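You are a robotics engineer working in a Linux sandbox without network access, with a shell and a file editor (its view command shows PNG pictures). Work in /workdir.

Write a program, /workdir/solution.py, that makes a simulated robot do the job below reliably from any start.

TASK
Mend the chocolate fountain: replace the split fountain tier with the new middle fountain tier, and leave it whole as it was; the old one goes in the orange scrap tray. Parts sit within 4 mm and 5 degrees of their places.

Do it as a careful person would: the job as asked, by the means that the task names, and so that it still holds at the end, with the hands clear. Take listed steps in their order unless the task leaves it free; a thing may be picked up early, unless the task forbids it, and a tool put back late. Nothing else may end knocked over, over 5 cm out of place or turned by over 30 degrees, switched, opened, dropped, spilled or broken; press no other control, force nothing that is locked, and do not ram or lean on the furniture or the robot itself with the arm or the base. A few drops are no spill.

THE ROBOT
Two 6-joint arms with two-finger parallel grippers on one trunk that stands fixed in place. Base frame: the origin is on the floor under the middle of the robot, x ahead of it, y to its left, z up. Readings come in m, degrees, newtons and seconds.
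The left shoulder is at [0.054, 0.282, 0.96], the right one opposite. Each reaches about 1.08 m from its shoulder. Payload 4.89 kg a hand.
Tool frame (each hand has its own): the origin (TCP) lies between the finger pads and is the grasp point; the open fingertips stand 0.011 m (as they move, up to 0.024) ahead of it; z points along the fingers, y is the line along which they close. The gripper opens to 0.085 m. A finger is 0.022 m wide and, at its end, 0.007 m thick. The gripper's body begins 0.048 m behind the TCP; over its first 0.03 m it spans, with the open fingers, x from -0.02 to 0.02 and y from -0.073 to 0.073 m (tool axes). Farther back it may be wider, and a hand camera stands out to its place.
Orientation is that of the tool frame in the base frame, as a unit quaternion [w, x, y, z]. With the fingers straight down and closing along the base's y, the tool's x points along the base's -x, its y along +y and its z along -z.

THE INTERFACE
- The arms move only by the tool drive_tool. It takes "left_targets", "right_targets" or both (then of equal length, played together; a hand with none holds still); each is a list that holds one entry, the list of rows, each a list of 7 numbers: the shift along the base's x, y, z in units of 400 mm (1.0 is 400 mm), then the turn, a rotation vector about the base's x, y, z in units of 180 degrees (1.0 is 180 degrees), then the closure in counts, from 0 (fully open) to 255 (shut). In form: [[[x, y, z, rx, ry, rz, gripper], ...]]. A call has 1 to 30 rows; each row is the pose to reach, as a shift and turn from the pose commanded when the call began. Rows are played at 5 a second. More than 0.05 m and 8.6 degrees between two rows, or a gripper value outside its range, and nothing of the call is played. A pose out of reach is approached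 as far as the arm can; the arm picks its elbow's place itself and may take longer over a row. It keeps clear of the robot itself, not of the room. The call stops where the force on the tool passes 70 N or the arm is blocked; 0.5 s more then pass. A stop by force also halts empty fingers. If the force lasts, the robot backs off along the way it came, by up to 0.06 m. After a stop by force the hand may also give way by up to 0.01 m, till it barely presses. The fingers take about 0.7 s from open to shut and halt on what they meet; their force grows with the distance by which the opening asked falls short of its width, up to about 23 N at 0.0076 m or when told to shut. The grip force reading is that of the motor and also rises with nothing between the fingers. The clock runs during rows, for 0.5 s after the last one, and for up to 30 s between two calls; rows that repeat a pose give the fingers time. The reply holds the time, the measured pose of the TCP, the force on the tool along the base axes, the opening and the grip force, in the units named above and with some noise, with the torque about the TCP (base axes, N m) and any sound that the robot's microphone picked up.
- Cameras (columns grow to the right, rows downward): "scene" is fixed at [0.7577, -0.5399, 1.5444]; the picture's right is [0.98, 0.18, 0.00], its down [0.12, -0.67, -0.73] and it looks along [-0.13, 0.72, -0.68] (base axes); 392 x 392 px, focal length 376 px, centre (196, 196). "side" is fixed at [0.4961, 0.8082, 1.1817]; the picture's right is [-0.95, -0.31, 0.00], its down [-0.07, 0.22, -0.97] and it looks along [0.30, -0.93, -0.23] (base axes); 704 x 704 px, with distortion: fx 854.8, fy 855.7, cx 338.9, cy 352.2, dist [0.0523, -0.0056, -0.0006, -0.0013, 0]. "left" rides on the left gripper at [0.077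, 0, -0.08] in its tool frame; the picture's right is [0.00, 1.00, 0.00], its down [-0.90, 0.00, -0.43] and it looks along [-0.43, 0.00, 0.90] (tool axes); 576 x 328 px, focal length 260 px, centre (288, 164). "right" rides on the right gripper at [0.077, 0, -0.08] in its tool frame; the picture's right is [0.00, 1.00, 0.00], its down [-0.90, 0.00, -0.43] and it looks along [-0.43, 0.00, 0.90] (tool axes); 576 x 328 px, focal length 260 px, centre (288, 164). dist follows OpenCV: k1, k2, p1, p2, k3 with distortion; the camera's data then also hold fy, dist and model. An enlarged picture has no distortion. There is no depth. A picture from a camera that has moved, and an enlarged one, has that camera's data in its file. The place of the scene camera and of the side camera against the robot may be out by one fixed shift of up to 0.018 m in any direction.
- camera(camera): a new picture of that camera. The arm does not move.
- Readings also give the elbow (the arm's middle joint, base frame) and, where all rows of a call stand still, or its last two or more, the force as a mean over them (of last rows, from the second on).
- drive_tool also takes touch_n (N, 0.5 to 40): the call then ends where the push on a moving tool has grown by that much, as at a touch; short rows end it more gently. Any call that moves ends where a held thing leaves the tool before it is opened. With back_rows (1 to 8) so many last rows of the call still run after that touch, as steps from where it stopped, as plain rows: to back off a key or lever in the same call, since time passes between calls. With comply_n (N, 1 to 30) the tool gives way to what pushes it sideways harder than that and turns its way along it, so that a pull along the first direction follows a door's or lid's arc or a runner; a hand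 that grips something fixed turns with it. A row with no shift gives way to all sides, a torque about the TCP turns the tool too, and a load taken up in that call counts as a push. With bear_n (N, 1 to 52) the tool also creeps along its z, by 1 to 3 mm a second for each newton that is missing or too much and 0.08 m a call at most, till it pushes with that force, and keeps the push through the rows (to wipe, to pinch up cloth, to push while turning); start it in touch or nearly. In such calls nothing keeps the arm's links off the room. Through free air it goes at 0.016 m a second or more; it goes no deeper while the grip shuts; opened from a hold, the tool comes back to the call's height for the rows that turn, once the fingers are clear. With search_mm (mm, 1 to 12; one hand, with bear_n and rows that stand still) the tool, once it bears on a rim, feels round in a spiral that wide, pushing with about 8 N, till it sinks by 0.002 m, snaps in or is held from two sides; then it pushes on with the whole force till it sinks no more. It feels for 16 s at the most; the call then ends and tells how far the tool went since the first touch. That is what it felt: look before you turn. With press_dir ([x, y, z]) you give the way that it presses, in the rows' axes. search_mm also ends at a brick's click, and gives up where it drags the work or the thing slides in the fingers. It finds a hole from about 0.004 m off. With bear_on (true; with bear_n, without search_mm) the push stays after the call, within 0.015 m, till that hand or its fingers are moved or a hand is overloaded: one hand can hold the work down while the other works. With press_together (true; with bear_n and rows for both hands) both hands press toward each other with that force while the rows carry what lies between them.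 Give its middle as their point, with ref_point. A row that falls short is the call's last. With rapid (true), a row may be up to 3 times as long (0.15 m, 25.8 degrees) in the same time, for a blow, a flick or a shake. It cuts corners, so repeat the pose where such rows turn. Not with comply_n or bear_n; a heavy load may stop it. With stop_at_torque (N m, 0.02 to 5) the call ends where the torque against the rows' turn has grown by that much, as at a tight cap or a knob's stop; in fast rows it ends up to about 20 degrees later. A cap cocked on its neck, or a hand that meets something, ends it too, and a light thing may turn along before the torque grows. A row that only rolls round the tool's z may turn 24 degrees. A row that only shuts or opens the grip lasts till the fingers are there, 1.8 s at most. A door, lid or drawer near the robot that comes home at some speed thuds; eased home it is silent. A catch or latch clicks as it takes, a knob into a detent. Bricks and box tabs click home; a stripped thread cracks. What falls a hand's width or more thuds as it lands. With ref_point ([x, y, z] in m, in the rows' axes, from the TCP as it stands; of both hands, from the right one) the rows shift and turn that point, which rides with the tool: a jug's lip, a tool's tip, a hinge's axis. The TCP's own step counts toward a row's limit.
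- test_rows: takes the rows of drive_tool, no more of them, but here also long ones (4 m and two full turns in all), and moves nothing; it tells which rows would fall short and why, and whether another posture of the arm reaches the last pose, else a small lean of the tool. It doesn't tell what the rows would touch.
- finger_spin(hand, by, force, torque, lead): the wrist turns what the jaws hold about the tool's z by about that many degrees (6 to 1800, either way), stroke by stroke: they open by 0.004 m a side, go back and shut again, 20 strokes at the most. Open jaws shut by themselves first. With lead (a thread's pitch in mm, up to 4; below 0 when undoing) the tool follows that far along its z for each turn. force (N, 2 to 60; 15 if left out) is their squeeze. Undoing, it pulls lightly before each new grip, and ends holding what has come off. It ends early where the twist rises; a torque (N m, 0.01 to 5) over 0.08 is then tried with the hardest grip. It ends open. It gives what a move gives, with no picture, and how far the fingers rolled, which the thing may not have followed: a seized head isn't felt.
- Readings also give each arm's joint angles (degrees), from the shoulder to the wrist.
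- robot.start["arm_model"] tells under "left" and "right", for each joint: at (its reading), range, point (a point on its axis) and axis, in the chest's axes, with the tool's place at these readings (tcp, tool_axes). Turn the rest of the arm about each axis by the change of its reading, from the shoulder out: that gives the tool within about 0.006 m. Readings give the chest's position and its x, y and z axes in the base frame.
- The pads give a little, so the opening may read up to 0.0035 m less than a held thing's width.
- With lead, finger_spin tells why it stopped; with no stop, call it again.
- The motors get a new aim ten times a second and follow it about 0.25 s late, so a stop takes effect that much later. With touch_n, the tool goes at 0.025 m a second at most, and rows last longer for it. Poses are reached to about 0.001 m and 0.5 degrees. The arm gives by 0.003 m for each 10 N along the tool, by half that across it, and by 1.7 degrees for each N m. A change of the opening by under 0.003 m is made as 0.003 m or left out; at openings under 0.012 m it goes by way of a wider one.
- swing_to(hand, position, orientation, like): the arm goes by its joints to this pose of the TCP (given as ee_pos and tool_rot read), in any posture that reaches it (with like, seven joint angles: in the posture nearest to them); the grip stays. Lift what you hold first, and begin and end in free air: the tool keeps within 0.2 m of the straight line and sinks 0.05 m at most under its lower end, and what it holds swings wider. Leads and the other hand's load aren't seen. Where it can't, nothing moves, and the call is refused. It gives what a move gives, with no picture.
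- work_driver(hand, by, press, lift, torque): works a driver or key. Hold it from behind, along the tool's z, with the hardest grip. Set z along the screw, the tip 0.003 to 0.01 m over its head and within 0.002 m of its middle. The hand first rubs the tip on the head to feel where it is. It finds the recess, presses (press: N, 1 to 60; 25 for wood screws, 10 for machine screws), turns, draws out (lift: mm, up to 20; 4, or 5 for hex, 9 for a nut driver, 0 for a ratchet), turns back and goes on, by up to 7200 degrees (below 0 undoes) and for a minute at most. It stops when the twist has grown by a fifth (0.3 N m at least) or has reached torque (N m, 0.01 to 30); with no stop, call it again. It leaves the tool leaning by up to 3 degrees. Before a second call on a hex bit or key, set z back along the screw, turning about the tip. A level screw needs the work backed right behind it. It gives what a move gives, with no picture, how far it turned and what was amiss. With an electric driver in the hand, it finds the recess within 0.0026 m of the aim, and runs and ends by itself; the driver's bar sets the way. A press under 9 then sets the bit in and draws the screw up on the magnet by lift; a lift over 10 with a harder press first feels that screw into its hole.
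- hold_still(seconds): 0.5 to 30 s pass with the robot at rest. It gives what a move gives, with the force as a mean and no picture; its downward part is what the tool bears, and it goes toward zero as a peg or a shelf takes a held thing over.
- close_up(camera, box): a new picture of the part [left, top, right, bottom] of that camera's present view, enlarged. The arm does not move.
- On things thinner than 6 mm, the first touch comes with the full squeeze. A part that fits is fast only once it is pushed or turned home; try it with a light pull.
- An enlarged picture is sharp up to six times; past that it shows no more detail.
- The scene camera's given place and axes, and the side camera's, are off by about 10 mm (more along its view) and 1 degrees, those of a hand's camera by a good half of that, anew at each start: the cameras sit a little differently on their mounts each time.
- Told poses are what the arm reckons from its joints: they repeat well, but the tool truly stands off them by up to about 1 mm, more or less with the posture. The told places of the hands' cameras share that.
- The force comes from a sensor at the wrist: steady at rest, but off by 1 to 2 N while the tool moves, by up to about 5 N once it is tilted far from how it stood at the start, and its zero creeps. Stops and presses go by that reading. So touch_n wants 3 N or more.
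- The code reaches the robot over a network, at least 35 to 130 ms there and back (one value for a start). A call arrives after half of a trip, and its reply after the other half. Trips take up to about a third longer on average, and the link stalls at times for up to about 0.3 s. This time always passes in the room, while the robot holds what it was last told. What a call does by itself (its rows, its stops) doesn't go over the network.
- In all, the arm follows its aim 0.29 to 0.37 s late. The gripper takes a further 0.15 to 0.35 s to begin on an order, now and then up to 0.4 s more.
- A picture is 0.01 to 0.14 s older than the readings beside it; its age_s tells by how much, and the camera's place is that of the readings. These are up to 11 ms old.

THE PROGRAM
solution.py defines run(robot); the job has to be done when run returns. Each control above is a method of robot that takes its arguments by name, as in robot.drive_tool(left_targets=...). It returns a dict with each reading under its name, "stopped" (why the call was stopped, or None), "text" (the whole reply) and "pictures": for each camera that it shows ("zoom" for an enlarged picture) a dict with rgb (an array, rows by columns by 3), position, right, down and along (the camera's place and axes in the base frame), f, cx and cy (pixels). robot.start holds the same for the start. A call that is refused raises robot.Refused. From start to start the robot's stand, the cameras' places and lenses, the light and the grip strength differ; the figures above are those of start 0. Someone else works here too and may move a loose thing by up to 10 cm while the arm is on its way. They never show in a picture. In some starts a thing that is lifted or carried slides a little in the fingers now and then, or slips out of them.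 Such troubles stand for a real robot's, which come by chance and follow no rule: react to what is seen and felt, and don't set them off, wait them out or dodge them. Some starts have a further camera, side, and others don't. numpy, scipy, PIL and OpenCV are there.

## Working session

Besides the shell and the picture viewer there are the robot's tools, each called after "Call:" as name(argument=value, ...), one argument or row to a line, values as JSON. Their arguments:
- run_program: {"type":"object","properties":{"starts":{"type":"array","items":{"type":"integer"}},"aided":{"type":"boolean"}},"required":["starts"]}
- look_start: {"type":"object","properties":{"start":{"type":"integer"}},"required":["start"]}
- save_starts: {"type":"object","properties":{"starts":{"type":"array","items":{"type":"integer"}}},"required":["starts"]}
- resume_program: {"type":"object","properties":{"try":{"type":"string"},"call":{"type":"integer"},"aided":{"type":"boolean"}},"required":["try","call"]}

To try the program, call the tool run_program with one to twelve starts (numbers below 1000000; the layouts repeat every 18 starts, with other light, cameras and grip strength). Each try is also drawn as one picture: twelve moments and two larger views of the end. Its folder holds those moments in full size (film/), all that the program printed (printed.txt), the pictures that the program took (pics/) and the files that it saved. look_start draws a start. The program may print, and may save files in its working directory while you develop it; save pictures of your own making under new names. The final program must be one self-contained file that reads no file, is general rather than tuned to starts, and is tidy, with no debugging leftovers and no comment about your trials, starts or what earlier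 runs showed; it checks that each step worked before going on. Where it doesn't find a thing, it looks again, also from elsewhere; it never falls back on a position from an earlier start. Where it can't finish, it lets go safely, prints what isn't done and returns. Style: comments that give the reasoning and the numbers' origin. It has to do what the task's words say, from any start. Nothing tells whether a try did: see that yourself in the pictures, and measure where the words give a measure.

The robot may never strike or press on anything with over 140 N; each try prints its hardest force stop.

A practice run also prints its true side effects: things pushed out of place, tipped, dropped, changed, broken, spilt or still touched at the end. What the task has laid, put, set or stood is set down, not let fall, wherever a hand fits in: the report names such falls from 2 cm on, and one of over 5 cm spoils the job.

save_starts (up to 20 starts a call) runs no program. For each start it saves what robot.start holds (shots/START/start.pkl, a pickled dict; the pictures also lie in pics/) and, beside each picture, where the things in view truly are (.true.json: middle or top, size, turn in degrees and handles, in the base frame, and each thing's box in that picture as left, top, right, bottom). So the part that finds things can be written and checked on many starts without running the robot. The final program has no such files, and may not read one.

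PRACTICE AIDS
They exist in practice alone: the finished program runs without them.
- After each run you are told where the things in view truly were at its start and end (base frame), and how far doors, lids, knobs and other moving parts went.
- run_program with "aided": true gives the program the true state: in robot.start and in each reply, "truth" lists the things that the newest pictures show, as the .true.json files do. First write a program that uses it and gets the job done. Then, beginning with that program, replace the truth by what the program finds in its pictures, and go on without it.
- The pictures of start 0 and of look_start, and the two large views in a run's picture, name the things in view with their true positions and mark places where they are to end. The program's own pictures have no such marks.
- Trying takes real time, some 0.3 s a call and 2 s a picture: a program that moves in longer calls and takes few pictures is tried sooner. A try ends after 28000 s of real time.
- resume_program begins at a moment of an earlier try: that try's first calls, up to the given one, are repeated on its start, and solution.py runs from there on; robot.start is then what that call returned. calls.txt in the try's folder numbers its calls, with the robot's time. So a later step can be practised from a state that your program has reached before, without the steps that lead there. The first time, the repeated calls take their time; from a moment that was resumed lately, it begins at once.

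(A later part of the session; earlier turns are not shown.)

```bash
cd /workdir && sed -n 1,300p src/d_job.py
```

```text
# ---------------------------------------------------------------- the job

PARTS = {"crown": CROWN, "small tier": SMALL, "split tier": MIDDLE, "new tier": MIDDLE}
WHOLE = ("new tier", "small tier", "crown")  # what belongs on the large tier, from below

# Each shape is gripped across a round wall.  With the fingers at a slant from its axis (degrees), the auger passes
# beside the palm, and the camera has the part and what is under it in view.
Grip = collections.namedtuple("Grip", "width bottom top height slant")
GRIPS = {CROWN: Grip(0.054, 0.016, 0.032, 0.031, 30), SMALL: Grip(0.038, 0.028, 0.054, 0.051, 45),
         MIDDLE: Grip(0.038, 0.028, 0.054, 0.051, 45)}
# Failing that, its rim is pinched: the radius and height of the wall's edge, and the wall's slope from the axis.
LIPS = {CROWN: (0.026, 0.032, 180), SMALL: (0.039, 0.0, 21), MIDDLE: (0.053, 0.0, 32)}
# The tilts at which a part can be left lying, from its outline; from 80 degrees the crown rolls on to 51.
LYING = {CROWN: (51, 80), SMALL: (111,), MIDDLE: (123,)}

# From where the table is searched: the point looked at (ahead, and to the arm's side, of the fountain), the hand's
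# tilt, its distance and its swing.  The first shows the whole mat, the others what the fountain and fingers hide.
STATIONS = ((0.0, 0.0, 12, 0.6, 0), (0.0, -0.1, 30, 0.5, 60), (0.1, 0.1, 30, 0.5, -60))

KEEP_OFF = Shape([(100, 0), (100, 258)], [(0, 258), (0, 0)])  # round the bowl and up to the auger's top
BACK_OFF = 0.07  # from here the fingers come in along their length; it puts the hand above any loose part
OVER = 0.012  # a carried part clears the auger by this much
MAX_SETBACKS = 12


def holds(shape):
    """The ways to hold a shape, each with a cost."""
    grip = GRIPS[shape]
    spheres, wall = hand_spheres(grip.width), np.arange(grip.bottom, grip.top, 0.001)
    for slant, roll, lower, back in itertools.product(range(0, 181, 15), (0, 180), (0, 0.009, 0.018), (0.003, 0.007, 0.012)):
        tool = attitude(slant, roll=roll)
        held = Body(shape, np.zeros(3)).seen_from((grip.height - lower) * UP - back * tool[:, 2], tool)
        x, _, z = held.at(wall[:, None]).T
        contact = np.sum((np.abs(x) < 0.011) & (z > -0.012) & (z < 0.02))  # mm of the wall between the pads
        if contact >= 10 and np.min(held.distance(spheres[:, :3]) - spheres[:, 3]) > -0.003:
            cost = ((slant - grip.slant) / 20) ** 2 + (lower + back) / 0.005
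            yield cost, Hold(OPEN, grip.width, held)
            yield cost + 4, Hold(grip.width + 0.014, grip.width, held)
    radius, height, slope = LIPS[shape]
    for slant, roll in itertools.product((0, 25, -25), (0, 180)):
        tool = about(0, slope) @ about(1, slant) @ about(2, roll)
        tips = [0.0, radius, height] + 0.009 * about(0, slope)[:, 2]  # the wall is straight for 12 mm or more
        yield 30, Hold(0.018, 0.003, Body(shape, np.zeros(3)).seen_from(tips - 0.023 * tool[:, 2], tool))


class Job:
    """What is known of the scene, and the steps that change it."""

    def __init__(self, robot):
        self.arms = {side: Arm(robot, side) for side in ("left", "right")}
        self.arm = self.arms["left"]
        self.foot = None  # the middle of the fountain's underside, and so the level of the mat
        self.parts = dict.fromkeys(PARTS)  # each part's body as last seen; None while it is missing
        self.tray = self.in_hand = None
        self.places = self.room = None  # a grid on the mat, and how far plain mat reaches round each place
        self.first_views = {}  # from each station, before anything was moved
        self.lost = set()  # the parts that no station showed
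        self.blocked = []  # tool poses on the way to which something went wrong
        self.askew = False  # whether the auger may have been knocked

    # What is where

    def seat(self, name):
        return Body(PARTS[name], self.foot + UP * SEAT[PARTS[name]])

    def on_fountain(self, body):
        """Whether the body is on the auger, seated or not."""
        return body is not None and length(flat(body.middle - self.foot)) < 0.035

    def seated(self, name):
        body = self.parts[name]  # inside the task's 4 mm and 5 degrees; a spigot that misses its neck is 8 mm high
        return body is not None and length(body.foot - self.seat(name).foot) < 0.0035 and angle(body.axis, UP) < 4

    def scrapped(self):
        return None not in (self.tray, self.parts["split tier"]) and self.tray.holds(self.parts["split tier"])

    def bodies(self, without=None):
        fixed = [Body(shape, self.foot + UP * SEAT[shape]) for shape in (BASE, LARGE)]
        return fixed + [body for name, body in self.parts.items() if body is not None and name != without]

    def obstacles(self, without=None):
        auger = Body(AUGER, self.foot + UP * SEAT[AUGER])
        return [auger, *self.bodies(without), *([self.tray] if self.tray else [])]

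    def level(self):
        """The height above which the hand is clear of every loose part, wherever that may have been moved."""
        return self.foot[2] + MIDDLE.height

    # Moving about

    def travel(self, place, tool):
        """To a pose along a straight line as seen from above, over whatever is in the way."""
        arm, shares = self.arm, np.linspace(0.0, 1.0, 31)
        line, attitudes = arm.tcp + np.outer(shares, place - arm.tcp), arm.turning(place, tool, shares)
        heights = self.foot[2] + np.arange(0.05, 0.55, 0.005)
        poses = arm.within_reach(flat(line) + heights[:, None, None] * UP, attitudes)
        free = arm.clearance(poses, attitudes, arm.opening, self.obstacles(), self.level()) > 0.015
        if arm.held is not None:
            skin = transform(arm.held.skin, poses, attitudes)
            free &= gap(skin, [Body(KEEP_OFF, self.foot)], self.level()).min(axis=-1) > OVER - 0.003
        lowest = maximum_filter1d(np.where(free, heights[0], heights[:, None] + 0.005).max(axis=0), 3)
        if arm.held is None:  # only a part is kept low, where a fall would do it no harm
            lowest = np.maximum(lowest, line[:, 2])
        path = arm.within_reach(flat(line) + np.outer(lowest, UP), attitudes)
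        arm.follow(np.vstack([path, place]), np.concatenate([attitudes, tool[None]]))
        arm.check_arrival(place)

    def viewpoints(self, point, tilts, distance, swings):
        """The free tool poses that have the point in mid-picture, from that distance or farther; nearest first."""
        arm = self.arm
        distances, tilts, swings = grid(distance + np.arange(0.0, 0.2, 0.02), tilts, swings).T
        attitudes = attitude(tilts, arm.heading(point) + swings)
        places = point - attitudes @ arm.eye - distances[:, None] * (attitudes @ arm.gaze)
        free = ((arm.clearance(places, attitudes, OPEN, self.obstacles(), self.level()) > 0.03)
                & (arm.posture(places, attitudes).spare > 0.02))
        return list(zip(places[free], attitudes[free]))

    def watch(self, point, tilt, distance, swing=0.0):
        """A view of the point from the arm's side, or swung round it; a flatter view needs less reach."""
        for flatter in (0, 15, 30):
            for pose in self.viewpoints(point, [tilt + flatter], distance, [swing]):
                self.travel(*pose)
                return self.arm.look()
        raise Setback("a place to look from is out of reach")

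    def withdraw(self):
        """Open the hand and draw it back the way that the fingers came in."""
        arm = self.arm
        arm.let_go()
        arm.go(arm.tcp - BACK_OFF * arm.tool[:, 2])
        if arm.spread < OPEN:
            arm.spread = OPEN
            arm.let_go()

    # Finding things

    def find_fountain(self):
        """Look along the table until the fountain is seen, by the arm on its side, and measure it."""
        for side, y, heading in (("left", 0.25, 0), ("left", 0.1, 0), ("right", -0.15, 0), ("left", 0.45, 20)):
            for other in self.arms.values():
                if other.side != side:  # beside its own shoulder, out of the working arm's way
                    other.go(other.root + [0.34, 0.0, 0.26], attitude(0))
            self.arm = self.arms[side]
            self.arm.go(self.arm.root * UP + [0.58, y, 0.26], attitude(18, heading))  # well above any table
            foot = spot_fountain(self.arm.look())
            if foot is not None and foot[1] * np.sign(y) > -0.1 and self.measure_fountain(foot):
                return
        raise DeadEnd("the fountain was not found")

    def measure_fountain(self, foot):
        """Calibrate the hand camera on the fountain; False if the close views don't bear the fountain out."""
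        arm, views = self.arm, []
        self.foot, arm.mount = foot, np.zeros(6)
        self.parts.update({name: self.seat(name) for name in ("split tier", "small tier", "crown")})
        middle = foot + 0.18 * UP
        # Rolling the camera tells its shift and turn from the fountain's place; swinging round gives the depth.
        for tilt, swing, roll in ((25, 0, 0), (25, 0, 70), (55, 35, 0), (55, -25, 0), (25, 0, -70)):
            tool = attitude(tilt, arm.heading(foot) + swing, roll)
            self.travel(middle - 0.21 * tool[:, 2], tool)
            views.append(arm.look_closer(arm.look(), middle, 0.11))
        arm.mount, self.foot = calibrate(views, foot)
        self.parts.update({name: self.seat(name) for name in ("split tier", "small tier", "crown")})
        bodies = fountain(self.foot)
        return all(np.mean([match(view.remounted(arm.mount), body, bodies) for body in bodies]) > SEEN
                   for view in views)

    def credible(self, name, score, body):
        """Whether the picture bears the body out, and it is neither inside the table nor another part."""
        return (score >= SEEN and body.lowest > self.foot[2] - 0.018  # the table is 9 mm under the mat
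                and all(length(other.middle - body.middle) > 0.025 for other in self.bodies(without=name)))

    def recognise(self, name, view, score, body):
        """Take a body that a search has turned up for that part, unless it is the other middle tier."""
        both_loose = not any(map(self.on_fountain, (body, self.parts["split tier"], self.parts["new tier"])))
        if body.shape is MIDDLE and both_loose and angle(body.axis, UP) < 45:
            tint = stain(view, body, self.obstacles())  # the split tier reads 0.15 to 0.4, the new one about 0
            if tint is not None and (tint > 0.1) != (name == "split tier"):
                return
        if self.credible(name, score, body):
            self.parts[name] = body

    def sight(self, name, view):
        """A known part as the view shows it, or None; a loose one may have been moved by 10 cm or have toppled."""
        body = self.parts[name]
        score, seen = pursue(view, body, self.obstacles(without=name), [] if self.on_fountain(body) else [trace, locate])
        return seen if self.credible(name, score, seen) else None

    def recheck(self, name, view):
        self.parts[name] = self.sight(name, view)
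        if self.parts[name] is None:
            raise Setback(f"the {name} is not where it was")

    def recheck_tray(self, view):
        """Whether the tray is still in its place; if it is clearly elsewhere, that is noted."""
        tray = self.tray
        here = find_tray(view, tray.foot + grid(span(0.012, 0.003), span(0.012, 0.003), [0.0]), [tray.yaw])[0]
        best, found = find_tray(view, tray.foot + grid(span(0.12, 0.003), span(0.12, 0.003), [0.0]),
                                tray.yaw + span(20, 5))
        if best > 1.5 * here + 0.02:
            self.tray = found
        return self.tray is tray

    def look_for_tray(self, view):
        score, tray = find_tray(view, self.foot + grid(span(0.35, 0.008), span(0.6, 0.008), [0.0]), span(40, 10))
        if score > 0.24:  # the tray gives 0.35 or more, any other corner under 0.2
            near = tray.foot + grid(span(0.012, 0.002), span(0.012, 0.002), [0.0])
            self.tray = find_tray(self.arm.look_closer(view, tray.foot, 0.12), near, tray.yaw + span(8, 2))[1]

    def open_places(self, view):
        """Where a part may rest and this view would show it: on the table in reach, or in the bowl."""
        places = self.foot + grid(span(0.36, 0.004), span(0.6, 0.004), [0.0])
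        places[length(places - self.foot) < BASE.radius] += 0.08 * UP
        for body in self.bodies()[2:]:
            places = places[length(flat(places - body.middle)) > body.shape.radius]
        return places[view.shows(places + 0.025 * UP)]

    def look_for_standing(self, name, view):
        """Search the view for a part that stands on the mat; the best places are looked at closer."""
        others, places = self.obstacles(), self.open_places(view)
        for start in likeliest(view, [Body(PARTS[name], np.zeros(3))], places, 0.004, 3, apart=0.05):
            if self.parts[name] is None and settle(view, [start], others, shift=0.004)[0] > 0.3:
                close = self.arm.look_closer(view, start.middle, 0.08)
                score, body = track(close, start, others)
                if SEEN <= score < CLEAR:  # a part that stands on its head has much the same outline
                    score, body = locate(close, body, others)
                if angle(body.axis, UP) < 3:
                    self.recognise(name, close, score, body)

    def guess_fallen(self, name, view, earlier):
        """How a part may lie, in any attitude, among what is new since the earlier view."""
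        news = view.since(earlier, fountain(self.foot)[1:] + self.bodies()[2:])
        places = self.open_places(view)
        places = places[news.sample(cv2.blur(1.0 * news.heeded, (13, 13)), places + 0.025 * UP) > 0.6]
        guesses = [lying(PARTS[name], np.zeros(3), *way) for way in every_way(20)]
        return likeliest(news, guesses, places, 0.004, 3, apart=0.07) if len(places) else []

    def confirm(self, name, body):
        """Go and look at a guess; one view can mislead, so a second from another side has to agree."""
        arm, others, gazes = self.arm, self.obstacles(), []
        for find in (locate, track):
            poses = [(place, tool) for place, tool in self.viewpoints(body.middle, (20, -5), 0.28, (0, 35, -35, 70, -70))
                     if all(angle(tool @ arm.gaze, gaze) > 22 for gaze in gazes)]
            if not poses:
                return
            self.travel(*min(poses, key=lambda pose: hidden(pose[0] + pose[1] @ arm.eye, body.skin, others).sum() // 8))
            gazes.append(arm.tool @ arm.gaze)
            view = arm.look()
            seen = find(view, body, others)[1]
            view = arm.look_closer(view, seen.middle, 0.08)
            score, seen = track(view, seen, others)
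            if score < SEEN or (find is track and not seen.resembles(body, 0.008, 8)):
                return
            body = seen
        self.recognise(name, view, score, body)

    def look_over_fountain(self):
        """See whether a missing part is on the auger."""
        point = self.foot + 0.2 * UP
        for name in self.missing():
            view = self.arm.look_closer(self.watch(point, 25, 0.26), point, 0.1)
            others = self.bodies()
            top = max(body.at(body.shape.height)[2] for body in others if self.on_fountain(body))
            shifts = grid(span(0.02, 0.002), span(0.02, 0.002), np.arange(top - 0.008, point[2] + 0.06, 0.002))
            starts = likeliest(view, [Body(PARTS[name], flat(self.foot))], shifts, 0.002, 3)
            score, body = track(view, settle(view, starts, others)[1], others)
            if self.on_fountain(body) and body.foot[2] > top - 0.012:  # its spigot is at most 8 mm in the neck below
                self.recognise(name, view, score, body)

    def missing(self):
        return [name for name, body in self.parts.items() if body is None and name not in self.lost]

    def survey(self):
        """Find the tray and every missing part, going on to further stations as long as one is unseen."""
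        side = np.sign(self.arm.root[1])
        for ahead, aside, tilt, distance, swing in STATIONS:
            view = self.watch(self.foot + [ahead, side * aside, 0.0], tilt, distance, side * swing)
            earlier = self.first_views.setdefault(swing, view)
            if self.room is None:
                self.places = (self.foot + grid(span(0.25, 0.005), span(0.5, 0.005), [0.0])).reshape(101, -1, 3)
                self.room = mat_room(view, self.foot, self.places)
            if self.tray is None:
                self.look_for_tray(view)
            for name in self.missing():
                self.look_for_standing(name, view)
            for name in self.missing():
                for guess in self.guess_fallen(name, view, earlier):
                    if self.parts[name] is None:
                        self.confirm(name, guess)
            if self.tray and not self.missing() and len(self.first_views) == len(STATIONS):
                return
        self.lost.update(self.missing())

    # Planning

    def free_place(self, name):
        """A place on plain mat near the fountain, with room for the part and, on the arm's side, for the hand."""
        both = np.array([self.places, self.places + 0.1 * unit(flat(self.arm.root - self.places))])
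        gaps = [length(flat(both - body.middle)) - body.shape.radius for body in self.bodies(without=name)]
        gaps += [-self.tray.inset(both)] if self.tray else []
        beside, behind = np.min(gaps, axis=0) - PARTS[name].radius
```

```bash
cd /workdir && sed -n 300,600p src/d_job.py
```

```text
        beside, behind = np.min(gaps, axis=0) - PARTS[name].radius
        room = np.minimum(self.room - PARTS[name].radius, beside)
        # The first 2 cm of room outweigh all else; then more room, up to 5 cm, counts for more than a short way.
        # Level with the fountain, the way leads along the table, and a part that falls has room to roll.
        merit = (50 * np.minimum(room, 0.02) + 2 * np.minimum(room, 0.05) + np.minimum(behind, 0.06)
                 - 0.2 * length(self.places - self.foot) - 0.1 * length(self.places - self.arm.root)
                 - 0.4 * np.abs(self.places - self.foot)[..., 0])
        return self.places.reshape(-1, 3)[merit.argmax()]

    def best_pose(self, name, body, hold):
        """Of the tool poses round its axis that hold the body so, the easiest: its cost, place and attitude."""
        arm, obstacles = self.arm, self.obstacles(without=name)
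        attitudes = body.rot @ about(2, np.arange(0.0, 360.0, 7.5)) @ hold.body.rot.T
        places = body.foot - attitudes @ hold.body.foot
        back = places - BACK_OFF * attitudes[:, :, 2]
        floor = min(self.foot[2], body.lowest)
        coming = np.array([places, (places + back) / 2, back, back + 0.05 * UP, back + 0.12 * UP])
        lifting = np.array([places, places + 0.04 * UP, places + 0.1 * UP])
        room = np.minimum(arm.clearance(coming, attitudes, hold.spread, [body, *obstacles], floor).min(axis=0),
                          arm.clearance(lifting, attitudes, hold.width, obstacles, floor).min(axis=0))
        _, spare, _, _, roll, bend = arm.posture(places, attitudes)
        # Best with the hand in the arm's plane, 8 mm of room and 4 cm of reach to spare.
        cost = ((bend / 30) ** 2 + (roll / 120) ** 2
                + (np.maximum(0.008 - room, 0) / 0.003) ** 2 + (np.maximum(0.04 - spare, 0) / 0.02) ** 2)
        for place, tool in self.blocked:
            cost[(length(places - place) < 0.015) & (angle(attitudes[:, :, 2], tool[:, 2]) < 20)] = np.inf
        cost[(room < 0.002) | (spare < SPARE) | (np.abs(bend) > 65) | (np.abs(roll) > 165)
             | (attitudes[:, 2, 2] > 0.35)] = np.inf
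        return cost.min(), places[cost.argmin()], attitudes[cost.argmin()]

    def rests(self, name, place):
        """How a part can be left at a place: best standing, or else lying with its top toward the arm."""
        shape, toward = PARTS[name], self.arm.heading(place) + 180
        return [Body(shape, place)] + [lying(shape, place, tilt, toward + swing)
                                       for swing in (0, 45, -45, 90, -90, 135, -135) for tilt in LYING[shape]]

    def plan(self, name, targets):
        """The first target that the part can be brought to in one hold, that hold, and the tool pose to take it."""
        body, picks = self.parts[name], []
        for cost, hold in holds(body.shape):
            effort, place, tool = self.best_pose(name, body, hold)
            if np.isfinite(effort):
                picks.append((cost + effort, hold, place, tool))
        for target in targets:
            costs = [cost + self.best_pose(name, target, hold)[0] for cost, hold, _, _ in picks]
            if np.isfinite(costs).any():
                return target, *picks[np.argmin(costs)][1:]
        self.blocked.clear()  # with no other way left, those that failed are worth another try
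        raise Setback(f"there is no room to take the {name}")

    # Handling

    def reach_for(self, name, hold, place, tool):
        """Bring the open fingers round the part; False if it is no longer as the hold was planned for."""
        arm, body = self.arm, self.parts[name]
        arm.width, arm.spread = hold.width, hold.spread
        if abs(arm.opening - arm.spread) > 0.003:
            arm.let_go()
        self.travel(place - BACK_OFF * tool[:, 2], tool)
        self.recheck(name, arm.look())
        if not self.parts[name].resembles(body, 0.012, 10):
            return False
        body = self.parts[name]
        place, tool = aim(body, hold.body, tool)
        if arm.feel([place], tool, 6) and length(arm.tcp - place) > 0.004:
            raise Setback(f"the hand touched something on its way to the {name}")
        self.parts[name] = self.sight(name, arm.look()) or body  # from so near, the bowl may hide it
        if self.parts[name].resembles(body, 0.004, 10):
            return True
        self.withdraw()
        return False

    def take(self, name, targets):
        """Grip the part and lift it clear; gives the target that the grip serves."""
        arm = self.arm
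        for _ in range(4):
            target, hold, place, tool = self.plan(name, targets)
            try:
                if self.reach_for(name, hold, place, tool):
                    break
            except Setback:
                self.blocked.append((place, tool))
                raise
        else:
            raise Setback(f"the {name} does not stay in its place")
        body, self.parts[name] = self.parts[name], None
        # 1 cm short of its width gives the full squeeze, yet the fingers can't close on the auger if the part slips.
        arm.set_opening(hold.width - 0.01)
        if abs(arm.opening - hold.width) > 0.004:
            self.blocked.append((place, tool))
            raise Setback(f"the fingers did not close on the {name}")
        held = body.seen_from(arm.tcp, arm.tool)
        arm.held, self.in_hand = held.moved([0.0, hold.body.middle[1] - held.middle[1], 0.0]), name  # they centre it
        self.blocked.clear()
        self.lift()
        return target

    def lift(self):
        """Raise the held part off the auger, or out from under the bowl's rim and off the table."""
        arm, load = self.arm, self.arm.load
        bottom = load.lowest - self.foot[2]
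        outward = flat(load.middle - self.foot)
        overlap = KEEP_OFF.radius + load.shape.radius + 0.01 - length(outward)
        if overlap > 0 and bottom > 0.04:
            arm.go(arm.tcp + (AUGER_TOP + OVER - bottom) * UP)
            return
        if overlap > 0:
            arm.go(arm.tcp + 0.004 * UP + overlap * unit(outward))
        arm.go(arm.tcp + max(0.06 - bottom, 0.0) * UP)

    def measure_load(self):
        """See how the part sits in the fingers; gives the view."""
        arm, view = self.arm, self.arm.look()
        score, body = pursue(view, arm.load, self.obstacles(), [in_fingers])
        if score >= SEEN:
            arm.held = body.seen_from(arm.tcp, arm.tool)
        return view

    def put(self, target):
        """Set the held part down as the target lies, let go, and see that it has stayed there."""
        arm, name = self.arm, self.in_hand
        cost, place, tool = self.best_pose(name, target, arm.hold)
        if not np.isfinite(cost):
            raise Setback(f"there is no room to put the {name} down")
        # It goes down from over the auger's top, or elsewhere from higher than the tray's rim.
        over = UP * (self.foot[2] + AUGER_TOP + OVER - target.foot[2] if self.on_fountain(target) else 0.04)
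        self.travel(place + over, tool)
        view = self.measure_load()
        if self.tray and self.tray.holds(target) and not self.recheck_tray(view):
            return
        place, tool = aim(target, arm.held, arm.tool)
        arm.go(place + over, tool)
        if not self.lower(target):
            self.room = np.minimum(self.room, length(self.places - target.middle))
            raise Setback(f"something is in the way of the {name}")
        self.parts[name] = arm.load
        self.withdraw()
        self.recheck(name, arm.look())

    def lower(self, target):
        """Lower the held part by feel; whether it has come all the way down."""
        arm, threaded = self.arm, self.on_fountain(target)
        # The bore clears the auger's flights by 1.5 mm.  Where it lands on them, places 2 and 4 mm aside are tried.
        offsets = [*circle(0.002, 0.0, 6), *circle(0.004, 0.0, 9)] if threaded else []
        detour = []
        for offset in [*offsets, None]:
            place, tool = aim(target, arm.held, arm.tool)
            touched = arm.feel([*detour, place - 0.003 * UP], tool, 4 if threaded else 3)
            if abs(arm.load.foot[2] - target.foot[2]) > 0.002 or not touched:
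                self.measure_load()
            if arm.load.foot[2] - target.foot[2] < 0.003:
                return True
            if offset is None or angle(arm.load.axis, target.axis) > ROW_TURN:
                return False
            place, tool = aim(target, arm.held, arm.tool)
            detour = [flat(place) + arm.tcp * UP + offset - 0.005 * UP]
            arm.play(np.array([arm.tcp + 0.005 * UP, detour[0] + 0.01 * UP]), np.array([arm.tool, tool]))

    def right_auger(self):
        """Stand the auger upright, by closing the fingers round its top crosswise; a knock leaves it leaning."""
        arm, top = self.arm, self.foot + AUGER_TOP * UP
        for swing in (45, -45, 45):
            tool = attitude(30, arm.heading(top) + swing)
            self.travel(top - 0.012 * tool[:, 2], tool)  # the tips reach 16 mm down, and stay above the flights
            arm.set_opening(0.015)
            arm.let_go()
        self.withdraw()
        self.askew = False

    # The order of work

    def next_part(self):
        """The part to handle next, or None when all are in their places."""
        right = list(itertools.takewhile(self.seated, WHOLE))
        wrong = [name for name, body in self.parts.items() if self.on_fountain(body) and name not in right]
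        if wrong:
            return max(wrong, key=lambda name: self.parts[name].middle[2])
        if not self.scrapped() and self.tray and "split tier" not in self.lost:
            return "split tier"
        due = WHOLE[len(right):]
        return due[0] if due and due[0] not in self.lost else None

    def targets(self, name):
        """Where the part should go, best first; set aside, it is out of the way or can be gripped better."""
        aside = self.rests(name, self.free_place(name))
        if name == "split tier":
            return (self.rests(name, self.tray.foot + Tray.FLOOR * UP) if self.tray else []) + aside
        below = WHOLE[:WHOLE.index(name)]
        present = {other for other, body in self.parts.items() if other != name and self.on_fountain(body)}
        ready = present == set(below) and all(map(self.seated, below))
        return [self.seat(name)] * ready + aside

    def inspect(self):
        """Look the finished work over, and note where the parts are seen to be."""
        if self.scrapped():
            view = self.watch(self.tray.foot, 15, 0.3)
            self.recheck_tray(view)
            self.recheck("split tier", self.arm.look_closer(view, self.tray.foot, 0.09))
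        point = self.foot + 0.19 * UP
        view = self.arm.look_closer(self.watch(point, 35, 0.28), point, 0.09)
        for name in filter(self.seated, WHOLE):
            self.recheck(name, view)

    def step(self):
        """Do the next thing; False when nothing is left that can be done."""
        if self.arm.held is not None:
            self.put(self.targets(self.in_hand)[0])
        elif self.missing():
            self.survey()
        else:
            name = self.next_part()
            if name is None:
                self.inspect()
                return self.next_part() is not None
            print(f"Taking the {name}.")
            if self.askew and self.on_fountain(self.targets(name)[0]) and not self.on_fountain(self.parts[name]):
                self.right_auger()
            self.put(self.take(name, self.targets(name)))
        return True

    def set_aside(self):
        """Put whatever is in the hand down on a free place; if it can't be turned, then as it is held."""
        self.lift()
        name, axis = self.in_hand, self.arm.load.axis
        place = self.free_place(name)
        rests = self.rests(name, place)
        rests.append(lying(PARTS[name], place, angle(axis, UP), np.degrees(np.arctan2(axis[1], axis[0]))))
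        self.put(min(rests, key=lambda rest: np.isinf(self.best_pose(name, rest, self.arm.hold)[0])))

    def recover(self):
        """After a setback: empty the hand, and find what is missing."""
        if self.arm.held is not None:
            self.set_aside()
        else:
            self.withdraw()
        self.askew, self.lost = True, set()
        self.look_over_fountain()
        if self.missing():
            self.survey()
        if self.lost:  # it may lie where another part was thought to be, so nothing loose is taken for granted
            self.parts.update({name: None for name, body in self.parts.items() if not self.on_fountain(body)})
            self.tray, self.lost = None, set()

    def stand_down(self):
        """Leave the hand empty and clear: a part that can't be set aside is lowered until something bears it."""
        arm = self.arm
        with contextlib.suppress(Setback):
            if arm.held is not None:
                self.set_aside()
        with contextlib.suppress(Setback):
            if arm.held is not None:
                arm.feel([flat(arm.tcp) + self.foot * UP], arm.tool, 3)
        with contextlib.suppress(Setback):
            self.withdraw()

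    def mend(self):
        self.find_fountain()
        setbacks, upset = 0, False
        for _ in range(60):
            try:
                if upset:
                    self.recover()
                    upset = False
                if not self.step():
                    return
            except Setback as setback:
                print(f"Setback: {setback}.")
                setbacks, upset = setbacks + 1, True
                if setbacks > MAX_SETBACKS:
                    break
        raise DeadEnd("too many steps have failed")

    def left_undone(self):
        undone = [f"the {name} is not on its seat" for name in WHOLE if self.foot is None or not self.seated(name)]
        return undone + ["the split tier is not in the tray"] * (not self.scrapped())


def run(robot):
    job = Job(robot)
    try:
        job.mend()
    except (DeadEnd, Setback, robot.Refused) as reason:
        print(f"Stopping: {reason}.")
        job.stand_down()
    undone = job.left_undone()
    print("Not done: " + "; ".join(undone) + "." if undone else "The fountain is whole and the split tier is in the tray.")
```

```bash
cd /workdir && cat src/z_devtail.py src/y_drop.py story.py ed.py; ls runs | tail -20
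```

```text
# ======== DEV ONLY ========
import pickle as _pickle, time as _time, traceback as _tb
_LOG = open("log.txt", "w"); _DATA = []; _T = {}; _NOW = [0.0]
np.set_printoptions(precision=4, suppress=True, linewidth=200)
def _log(*a): _LOG.write(f"{_NOW[0]:6.1f} " + " ".join(str(x) for x in a) + "\n"); _LOG.flush()
_print = print
def print(*a):
    _log("##", *a)
    if not str(a[0]).startswith(("Taking", "Setback")): _print(*a)
_NAMES = {"crown": "fountain crown", "small tier": "small fountain tier", "split tier": "split fountain tier", "new tier": "middle fountain tier"}
def _b(b): return "None" if b is None else f"{(b.middle*1e3).round(1)} t{angle(b.axis, UP):.1f}"
def _tr(name):
    t = _T.get(_NAMES.get(name, name))
    return "" if t is None else f" TRUE {(np.array(t.get('centre', t.get('top')))*1e3).round(1)} t{t.get('tilt')}"
_read = Arm.read
def _rd(self, reply):
    _NOW[0] = reply.get("time", 0)
    for t in reply.get("truth", []): _T[t["name"]] = t
    extra = [l for l in reply["text"].split("\n") if "heard" in l or "out of reach" in l or "leant" in l]
    if reply.get("stopped") or extra: _log("  stop:", str(reply.get("stopped"))[:70], extra, np.array(reply[self.side + "_ee_pos"]), reply[self.side + "_force"], reply[self.side + "_width"])
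    _read(self, reply)
Arm.read = _rd
_view = Arm.view
def _vw(self, reply, name):
    for t in reply.get("truth", []): _T[t["name"]] = t
    v = _view(self, reply, name); v.idx = len(_DATA)
    _DATA.append(dict(tag=name, pic=reply["pictures"][name], p=self.tcp, R=self.tool, w=self.opening, m=self.mount, truth=dict(_T))); return v
Arm.view = _vw
def _wrap(cls, name, show):
    f = getattr(cls, name)
    def g(self, *a, **k):
        t0 = _time.process_time(); r = f(self, *a, **k); _log(name, show(self, r, *a), f"{_time.process_time()-t0:.1f}s"); return r
    setattr(cls, name, g)
_wrap(Job, "measure_fountain", lambda s, r, f: (r, f, s.foot, (s.arm.mount*1e3).round(1)))
_wrap(Job, "recognise", lambda s, r, n, v, sc, b: f"#{v.idx} {n} {s.parts[n] is b} m{sc:.2f} {_b(b)}{_tr(n)}")
_pursue = pursue; _LAST = [None]
def pursue(*a):
    _LAST[0] = _pursue(*a); return _LAST[0]
_wrap(Job, "sight", lambda s, r, n, v: f"recognise #{v.idx} {n} {r is not None} m{_LAST[0][0]:.2f} {_b(_LAST[0][1])}{_tr(n)}")
_wrap(Job, "look_for_tray", lambda s, r, v: f"#{v.idx} {s.tray and (s.tray.foot, s.tray.yaw)}{_tr('orange scrap tray')}")
_wrap(Job, "recheck_tray", lambda s, r, v: f"#{v.idx} {r} {s.tray.foot}")
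_wrap(Job, "look_for_standing", lambda s, r, n, v: f"#{v.idx} {n}")
_wrap(Job, "guess_fallen", lambda s, r, n, v, e: f"#{v.idx} (#{e.idx}) {n} {[_b(b) for b in r]}{_tr(n)}")
_wrap(Job, "confirm", lambda s, r, n, b: f"{n} last #{len(_DATA) - 1} {s.parts[n] is not None} {_b(b)}{_tr(n)}")
_wrap(Job, "look_over_fountain", lambda s, r: f"auger{_tr('fountain auger')}")
_wrap(Job, "right_auger", lambda s, r: f"auger{_tr('fountain auger')}")
_wrap(Job, "plan", lambda s, r, n, t: f"{n} -> {_b(r[0])} open {r[1].spread:.3f} slant {angle(r[1].body.axis, -UP):.0f} at {r[2]} z {r[3][:, 2].round(2)} x {r[3][:, 0].round(2)}")
_wrap(Job, "measure_load", lambda s, r: f"#{r.idx} m{match(r, s.arm.load, s.bodies()):.2f} held {(s.arm.held.at(GRIPS[s.arm.held.shape].height)*1e3).round(1)} slant {angle(s.arm.held.axis, -UP):.1f} {_b(s.arm.load)}{_tr(s.in_hand)}")
_wrap(Arm, "feel", lambda s, r, p, t, f: f"{r} short {((s.tcp - p[-1])*1e3).round(1)}")
_run = run
def run(robot):
    try: _run(robot)
    except Exception: _log(_tb.format_exc()); raise
    finally: _pickle.dump(_DATA, open("data.pkl", "wb")); _print("t", _NOW[0], "pics", len(_DATA))


# ======== DEV ONLY: lets go at random moments of a carry, to practise recovery ========
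import zlib as _zlib
_DROP = dict(rng=None, left=0, n=0)
_DROPS, _GAP = 3, 40
MAX_SETBACKS = 7
_play = Arm.play
def _dropping(self, places, attitudes, **options):
    if _DROP["rng"] is None:
        _DROP["rng"] = np.random.default_rng(_zlib.crc32(self.robot.start["pictures"]["left"]["rgb"].tobytes()))
        _DROP["left"] = int(_DROP["rng"].uniform(1, 1.5 * _GAP))
    if self.held is None or _DROP["n"] >= _DROPS or "touch_n" in options:
        return _play(self, places, attitudes, **options)
    if _DROP["left"] > len(places):
        _DROP["left"] -= len(places)
        return _play(self, places, attitudes, **options)
    k = _DROP["left"]; _DROP["n"] += 1; _DROP["left"] = int(_DROP["rng"].uniform(1, _GAP))
    if k > 12:
        _play(self, places[:k - 6], attitudes[:k - 6]); places, attitudes, k = places[k - 6:], attitudes[k - 6:], 6
    rows = np.c_[(places[:k + 1] - self.tcp) / 0.4, Rotation.from_matrix(attitudes[:k + 1] @ self.tool.T).as_rotvec() / np.pi, np.full(len(places[:k + 1]), self.closure)]
    rows[max(k - 2, 0):, 6] = 255 * (1 - (self.width + 0.014) / OPEN)
    self.held = None
    self.read(self.robot.drive_tool(**{self.side + "_targets": [rows.tolist() + rows[-1:].tolist() * 2]}))
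    _log("## DROP at", self.tcp)
    raise Slip("dropped on purpose")
Arm.play = _dropping
import sys,glob,re,numpy as np
for f in sorted(sum([glob.glob(f'runs/{a}*/log.txt') if '_' not in a else [f'runs/{a}/log.txt'] for a in sys.argv[1:]],[]),key=lambda f:int(re.findall(r'start(\d+)',f)[0])):
    L=open(f).read().split('\n'); out=[]; seen=set(); last=''
    for l in L:
        odd=('Setback' in l and 'purpose' not in l) or 'Stopping' in l or 'Error' in l or ('stop:' in l and 'changed by as' not in l and 'None' not in l) or 'DROP' in l or 'nudge' in l or ('confirm' in l and 'False' in l)
        if 'Taking' in l: last=l.split('the ')[1]
        if 'DROP' in l or 'slipped' in l: l+=' '+last
        m=re.search(r'\[([^\[\]]*)\] t([\d.]+) TRUE \[([^\]]*)\] t(\d+)',l)
        if m:
            a=np.array(m[1].split(),float); b=np.array(m[3].split(),float); bad=np.linalg.norm(a-b)>5 or abs(float(m[2])-float(m[4]))>4
            if 'recognise' in l:
                if ' True ' in l: odd|=bad or (float(m[4])>3 and m[3] not in seen); seen.add(m[3])
                else: odd|=not bad
            elif 'measure_load' in l: odd|=bad or float(re.search(r' m(0\.\d+)',l)[1])<.5
        if ' plan ' in l: odd|=not('open 0.085' in l and ('slant 45' in l or 'slant 30' in l))
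        if 'right_auger' in l: odd|=not re.search(r' t[01] ',l)
        m=re.search(r'feel (\w+) short \[([^\]]*)\]',l)
        if m: z=float(m[2].split()[2]); odd|=z>5.5
        if odd:
            s=re.sub(r' +',' ',l).replace('recognise ','').replace('sight ','').replace('Setback: ','').replace('measure_load','load'); s=re.sub(r' [\d.]+s$','',s); s=re.sub(r'stop: stopped in row \d+ \(left hand\): the held thing left the tool; the comma?n?','left',s)
            s=re.sub(r'(\d{3})\.\d?',r'\1',s)
            if not out or s[5:]!=out[-1][5:]: out.append(s[:150])
    print(f.split('/')[1]); print(''.join('  '+l+'\n' for l in out[:26]),end='')
def sub(path,old,new):
    s=open(path).read(); assert s.count(old)==1,(path,old[:60],s.count(old)); open(path,'w').write(s.replace(old,new))
def between(path,a,b,new):
    s=open(path).read(); i=s.index(a); j=s.index(b,i) if b else len(s); open(path,'w').write(s[:i]+new+s[j:])
A,B,C,D,Z='src/a_shapes.py','src/b_vision.py','src/c_arm.py','src/d_job.py','src/z_devtail.py'
017_start44
017_start45
017_start46
018_start47
018_start48
018_start49
018_start50
018_start51
018_start52
018_start53
018_start54
019_start48
020_start55
020_start56
020_start57
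020_start58
020_start59
020_start60
020_start61
020_start62
```

```bash
cd /workdir && grep -h "measure_fountain" runs/01[78]*/log.txt runs/020*/log.txt | sed 's/array//g' | cut -c1-170 | head -30; grep -h measure_load runs/020*/log.txt | cut -c1-170 | head -60; cat runs/020_start56/printed.txt | tail -5
```

```text
  20.9 measure_fountain (True, ([0.8416, 0.1682, 0.7611]), ([0.8413, 0.1697, 0.7494]), ([-3.6, -3.4,  8.3,  9.4,  8.4, -0.3])) 1.7s
  21.6 measure_fountain (True, ([0.8523, 0.2228, 0.7412]), ([0.8399, 0.2203, 0.7493]), ([ -2.2,  -0.9, -15.3,   7. ,  -0.6,  -3.9])) 1.8s
  19.3 measure_fountain (True, ([0.8413, 0.1215, 0.761 ]), ([0.8399, 0.1194, 0.7493]), ([-3.7, -2. ,  8.3, 15.7,  3.8, -6.2])) 1.9s
  19.7 measure_fountain (True, ([0.835 , 0.2197, 0.7506]), ([0.8394, 0.2196, 0.7496]), ([-1. ,  3.6,  3.9,  2.7,  1.9,  0.4])) 2.0s
  19.8 measure_fountain (True, ([0.8362, 0.1265, 0.7438]), ([0.8392, 0.1204, 0.7474]), ([-0.8, -0. ,  1.1, -5.9, -9. , -9.3])) 1.9s
  20.3 measure_fountain (True, ([0.8404, 0.1692, 0.7499]), ([0.8398, 0.171 , 0.7498]), ([-5.6,  3.7, -1.8,  7.8, 15.3,  2.2])) 2.0s
  19.9 measure_fountain (True, ([0.8374, 0.2123, 0.753 ]), ([0.8413, 0.2203, 0.7495]), ([ 6.4,  0.5,  4. ,  0.5,  5.4, 11.6])) 1.8s
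  20.2 measure_fountain (True, ([0.8445, 0.1211, 0.7391]), ([0.8398, 0.1207, 0.7492]), ([ -2. ,  -3.1, -13.4, -14.5,   3.5,   8. ])) 1.9s
  20.9 measure_fountain (True, ([0.8444, 0.1817, 0.7507]), ([0.8401, 0.1695, 0.7498]), ([-8.9, -1.7, -2.5,  3. , -5.1,  5.5])) 3.0s
  21.3 measure_fountain (True, ([0.8392, 0.2241, 0.7509]), ([0.8409, 0.2207, 0.7494]), ([-4.6, -0.2, -0.6, -1.5,  1.8,  7. ])) 2.5s
  20.7 measure_fountain (True, ([0.8424, 0.1285, 0.7453]), ([0.8405, 0.1208, 0.7485]), ([ -0.7,   1.9,  -2. ,   1.6, -12.5,  -1.3])) 2.8s
  20.6 measure_fountain (True, ([0.8492, 0.1677, 0.746 ]), ([0.8412, 0.1691, 0.7493]), ([-0. , -4.9, -8.4, -0.3,  1.7, -8.3])) 2.7s
  21.0 measure_fountain (True, ([0.8351, 0.2239, 0.7454]), ([0.8399, 0.2203, 0.7497]), ([-1. ,  6.1, -0.1, -1.3, -4.9,  4.9])) 2.7s
  20.7 measure_fountain (True, ([0.8464, 0.1223, 0.7425]), ([0.8394, 0.1208, 0.7491]), ([-0.2,  2.3, -8.3,  6.5, -2.2, -3.8])) 2.9s
  20.8 measure_fountain (True, ([0.837 , 0.1632, 0.7593]), ([0.8395, 0.1703, 0.7494]), ([ 5.5, -3.9,  8.6,  1.9,  3.9,  1.3])) 3.0s
  20.6 measure_fountain (True, ([0.8325, 0.2124, 0.7539]), ([0.8408, 0.2201, 0.7487]), ([ 1.8,  0.9,  8.1, -3.2, 10.9,  3.6])) 3.0s
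  20.8 measure_fountain (True, ([0.8389, 0.1225, 0.7518]), ([0.8403, 0.119 , 0.7505]), ([  2.2,   0.3,   3.6,   0.8, -10.9,  -2.1])) 2.9s
  22.4 measure_fountain (True, ([0.8352, 0.1697, 0.7505]), ([0.8404, 0.1706, 0.7491]), ([ 1.1,  5.6,  5.1,  6.2, -0.6, -4.3])) 2.9s
  22.1 measure_fountain (True, ([0.8422, 0.2248, 0.7557]), ([0.8394, 0.2197, 0.7483]), ([  1.3,  -5.9,   3.4,   3.2, -11.5,  -6.7])) 2.7s
  22.4 measure_fountain (True, ([0.8499, 0.1217, 0.7435]), ([0.8408, 0.1196, 0.7495]), ([ -0.9,   1.5, -10.2,   6.5,  -3. ,   3.3])) 2.7s
  21.8 measure_fountain (True, ([0.8416, 0.1592, 0.7546]), ([0.8386, 0.17  , 0.7499]), ([ 5.3, -3.3, -0.9,  5.5, 10.8, -5. ])) 2.7s
  21.0 measure_fountain (True, ([0.8369, 0.2232, 0.7556]), ([0.8389, 0.2207, 0.7492]), ([ 0.4, -2.7,  5.9,  1.7, -4.3, -6.6])) 2.6s
  20.0 measure_fountain (True, ([0.8421, 0.118 , 0.742 ]), ([0.8394, 0.1206, 0.7498]), ([  1. ,   1.9,  -7.2,   1.1,   4.3, -14.5])) 2.9s
  20.6 measure_fountain (True, ([0.8445, 0.1754, 0.7553]), ([0.8404, 0.1699, 0.749 ]), ([  0.2,  -3.9,   3.1,   6.4, -11.4,   9.6])) 2.7s
  83.2 measure_load #29 m0.85 held [-0.5 -0.4  2. ] slant 45.1 [840.2 419.1 816.8] t0.2 TRUE [840. 420. 815.] t0 0.1s
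 105.6 measure_load #33 m0.88 held [-0.2 -0.2  2.2] slant 44.7 [ 875.9 -217.1  821.4] t0.7 TRUE [ 876. -216.  820.] t0 0.2s
 202.4 measure_load #45 m0.81 held [ 0.5 -0.5  3.4] slant 45.3 [ 840.6  118.8 1047.2] t0.1 TRUE [ 840.  120. 1045.] t0 0.1s
 229.2 measure_load #49 m0.79 held [ 0.3 -0.3  3.5] slant 45.0 [ 841.   118.1 1047.5] t0.4 TRUE [ 841.  119. 1046.] t0 0.1s
 256.4 measure_load #53 m0.75 held [ 0.8 -0.4  2.4] slant 30.4 [ 840.1  118.6 1036.2] t0.3 TRUE [ 840.  120. 1035.] t0 0.1s
  58.5 measure_load #18 m0.76 held [0.3 0.8 2.2] slant 30.5 [840.6 346.1 805.4] t0.5 TRUE [840. 346. 805.] t0 0.1s
  81.6 measure_load #22 m0.85 held [-0.3  0.8  2.6] slant 44.8 [840.5 466.9 816.6] t0.1 TRUE [840. 466. 817.] t0 0.1s
 142.0 measure_load #37 m0.88 held [0.3 0.8 2.4] slant 45.4 [ 876.3 -164.1  820.1] t0.1 TRUE [ 876. -165.  820.] t0 0.2s
 190.8 measure_load #41 m0.78 held [-0.1  0.7  3. ] slant 45.0 [ 840.5  171.7 1045.9] t0.5 TRUE [ 840.  171. 1046.] t0 0.1s
 218.4 measure_load #45 m0.81 held [-0.1  0.9  2.2] slant 45.1 [ 839.9  171.4 1045.9] t0.2 TRUE [ 839.  171. 1046.] t0 0.2s
 243.4 measure_load #49 m0.74 held [0.8 0.8 3. ] slant 30.4 [ 839.7  172.  1035.4] t0.2 TRUE [ 840.  171. 1035.] t0 0.1s
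 247.4 measure_load #50 m0.75 held [-1.2  1.   2.8] slant 40.3 [ 839.7  170.9 1001.6] t9.6 TRUE [ 840.  170. 1002.] t9 0.6s
 428.8 measure_load #76 m0.73 held [-0.6  0.7  4.1] slant 14.4 [ 841.2  171.4 1034.5] t0.8 TRUE [ 840.  171. 1035.] t1 0.1s
  52.7 measure_load #18 m0.79 held [0.  0.8 2.7] slant 30.2 [838.1 395.1 804.2] t0.4 TRUE [839. 395. 805.] t0 0.1s
  75.5 measure_load #22 m0.86 held [-0.8  0.8  3.3] slant 45.2 [839.7 515.7 815.2] t0.2 TRUE [840. 516. 816.] t0 0.1s
 136.6 measure_load #37 m0.75 held [26.5 -8.6 80.5] slant 136.5 [ 865.9 -118.6  821.1] t122.0 TRUE [ 867. -118.  822.] t122 0.7s
 255.4 measure_load #53 m0.82 held [ 4.7 -7.5 84.9] slant 140.8 [720.3 365.  818.6] t115.6 TRUE [721. 366. 820.] t116 0.5s
 288.1 measure_load #57 m0.85 held [ 8.7 -0.4  9.7] slant 74.7 [ 840.1  219.8 1045.8] t0.7 TRUE [ 840.  220. 1046.] t1 0.2s
 292.1 measure_load #58 m0.82 held [ 8.5 -0.5  9.9] slant 74.5 [ 839.3  220.2 1011.3] t0.2 TRUE [ 839.  221. 1012.] t0 0.2s
 323.4 measure_load #62 m0.85 held [-0.2  0.5  3.1] slant 45.5 [ 839.6  219.9 1045.5] t0.4 TRUE [ 839.  220. 1046.] t0 0.1s
 347.9 measure_load #66 m0.76 held [0.3 0.6 3.5] slant 30.0 [ 839.1  219.7 1034.8] t0.5 TRUE [ 840.  220. 1036.] t1 0.1s
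 102.6 measure_load #33 m0.88 held [-0.4 -0.3  2.4] slant 45.1 [839.8 309.5 816.8] t0.1 TRUE [839. 310. 816.] t0 0.1s
 163.7 measure_load #49 m0.86 held [ 0.6 -0.1 11.5] slant 45.3 [ 876.4 -216.7  820.8] t0.1 TRUE [ 876. -217.  820.] t0 0.2s
 292.9 measure_load #70 m0.71 held [23.   9.4 82. ] slant 137.2 [837.1 442.9 819. ] t120.5 TRUE [836. 443. 818.] t121 0.5s
 325.8 measure_load #74 m0.86 held [10.7 -0.9 11.2] slant 74.8 [ 841.7  119.7 1047.6] t0.7 TRUE [ 840.  120. 1047.] t1 0.2s
 363.2 measure_load #79 m0.82 held [ 0.1 -0.2  3.5] slant 45.3 [ 840.3  119.5 1046.5] t0.2 TRUE [ 839.  120. 1046.] t0 0.1s
  76.3 measure_load #25 m0.78 held [0.1 0.  2.3] slant 44.9 [839.  360.1 816.7] t0.6 TRUE [840. 360. 815.] t0 0.1s
  99.9 measure_load #29 m0.85 held [-0.5 -0.4  3.2] slant 44.9 [ 874.3 -167.1  820.7] t0.4 TRUE [ 875. -167.  819.] t0 0.2s
 262.6 measure_load #49 m0.61 held [31.7 -5.8 84.4] slant 135.6 [821.4 498.2 819. ] t120.6 TRUE [822. 497. 818.] t121 1.3s
 299.9 measure_load #53 m0.73 held [9.  1.  9.9] slant 74.4 [ 838.3  170.  1046.6] t0.3 TRUE [ 840.  170. 1045.] t0 0.1s
 330.8 measure_load #57 m0.79 held [ 1.  -0.7  2.2] slant 45.4 [ 838.7  170.3 1046.1] t0.6 TRUE [ 840.  170. 1045.] t1 0.1s
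 358.1 measure_load #61 m0.71 held [ 2.6 -0.3  2.8] slant 27.7 [ 837.3  170.  1035.4] t2.0 TRUE [ 839.  170. 1035.] t2 0.1s
  56.8 measure_load #18 m0.73 held [0.9 0.7 2. ] slant 30.7 [838.3 396.4 805. ] t0.6 TRUE [839. 396. 805.] t0 0.1s
  78.1 measure_load #22 m0.84 held [0.1 0.6 2.5] slant 44.9 [838.9 516.4 816.4] t0.1 TRUE [839. 516. 816.] t0 0.1s
 147.4 measure_load #37 m0.70 held [26.2  9.8 81.1] slant 137.7 [ 870.5 -120.7  824.3] t118.6 TRUE [ 872. -121.  824.] t119 0.2s
 272.3 measure_load #53 m0.65 held [27.  -9.4 79. ] slant 136.9 [722.1 374.9 819.2] t120.8 TRUE [723. 375. 819.] t121 1.1s
 307.2 measure_load #57 m0.77 held [ 9.1 -0.2  8.3] slant 74.1 [ 838.1  221.3 1046.2] t0.4 TRUE [ 838.  221. 1046.] t0 0.2s
 310.9 measure_load #58 m0.76 held [9.1 0.  8.2] slant 74.0 [ 838.5  220.1 1012.4] t0.4 TRUE [ 839.  220. 1012.] t0 0.2s
 341.5 measure_load #62 m0.78 held [0.3 0.5 1.7] slant 44.8 [ 838.6  221.4 1046.1] t0.6 TRUE [ 839.  221. 1046.] t1 0.1s
 365.4 measure_load #66 m0.68 held [-0.1  0.2  3.9] slant 31.4 [ 838.4  221.6 1035.6] t0.2 TRUE [ 839.  221. 1036.] t0 1.2s
  84.4 measure_load #28 m0.85 held [4.7 0.6 4.4] slant 38.4 [840.7 310.6 812.4] t6.9 TRUE [841. 310. 812.] t7 0.4s
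 111.2 measure_load #32 m0.85 held [-0.   0.6  2.2] slant 44.6 [ 875.7 -212.9  822.2] t0.3 TRUE [ 876. -213.  821.] t0 0.2s
 166.8 measure_load #36 m0.81 held [0.6 0.4 1.9] slant 44.6 [ 838.3  120.8 1046.7] t1.0 TRUE [ 839.  120. 1046.] t1 0.1s
 194.7 measure_load #40 m0.80 held [0.  0.5 2.1] slant 45.4 [ 839.   121.6 1046.4] t0.3 TRUE [ 839.  121. 1046.] t0 0.1s
 222.5 measure_load #44 m0.68 held [  0.6 -23.2  18. ] slant 1.8 [ 839.4  124.2 1034.1] t2.0 TRUE [ 840.  124. 1034.] t2 1.3s
  50.0 measure_load #18 m0.75 held [ 0.3 -0.3  2.2] slant 30.7 [839.  344.3 804.8] t0.2 TRUE [839. 344. 805.] t0 0.1s
  72.0 measure_load #22 m0.82 held [-0.3 -0.3  3.1] slant 45.3 [840.2 465.2 816.1] t0.4 TRUE [839. 465. 816.] t0 0.1s
 125.8 measure_load #38 m0.77 held [-0.3  0.   3.4] slant 29.4 [ 875.1 -166.2  819.5] t0.4 TRUE [ 875. -166.  820.] t1 0.2s
 218.8 measure_load #48 m0.81 held [ 0.  -0.4  2.2] slant 45.4 [ 840.9  169.7 1045.4] t0.5 TRUE [ 840.  170. 1045.] t0 0.2s
 245.7 measure_load #52 m0.83 held [-0.2 -0.3  2.4] slant 45.1 [ 840.5  169.2 1045.7] t0.6 TRUE [ 840.  169. 1046.] t1 0.1s
 269.4 measure_load #56 m0.62 held [0.5 0.  2.8] slant 31.1 [ 840.1  170.3 1035.6] t0.3 TRUE [ 840.  170. 1036.] t0 1.4s
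The fountain is whole and the split tier is in the tray.
t 443.1 pics 82
```

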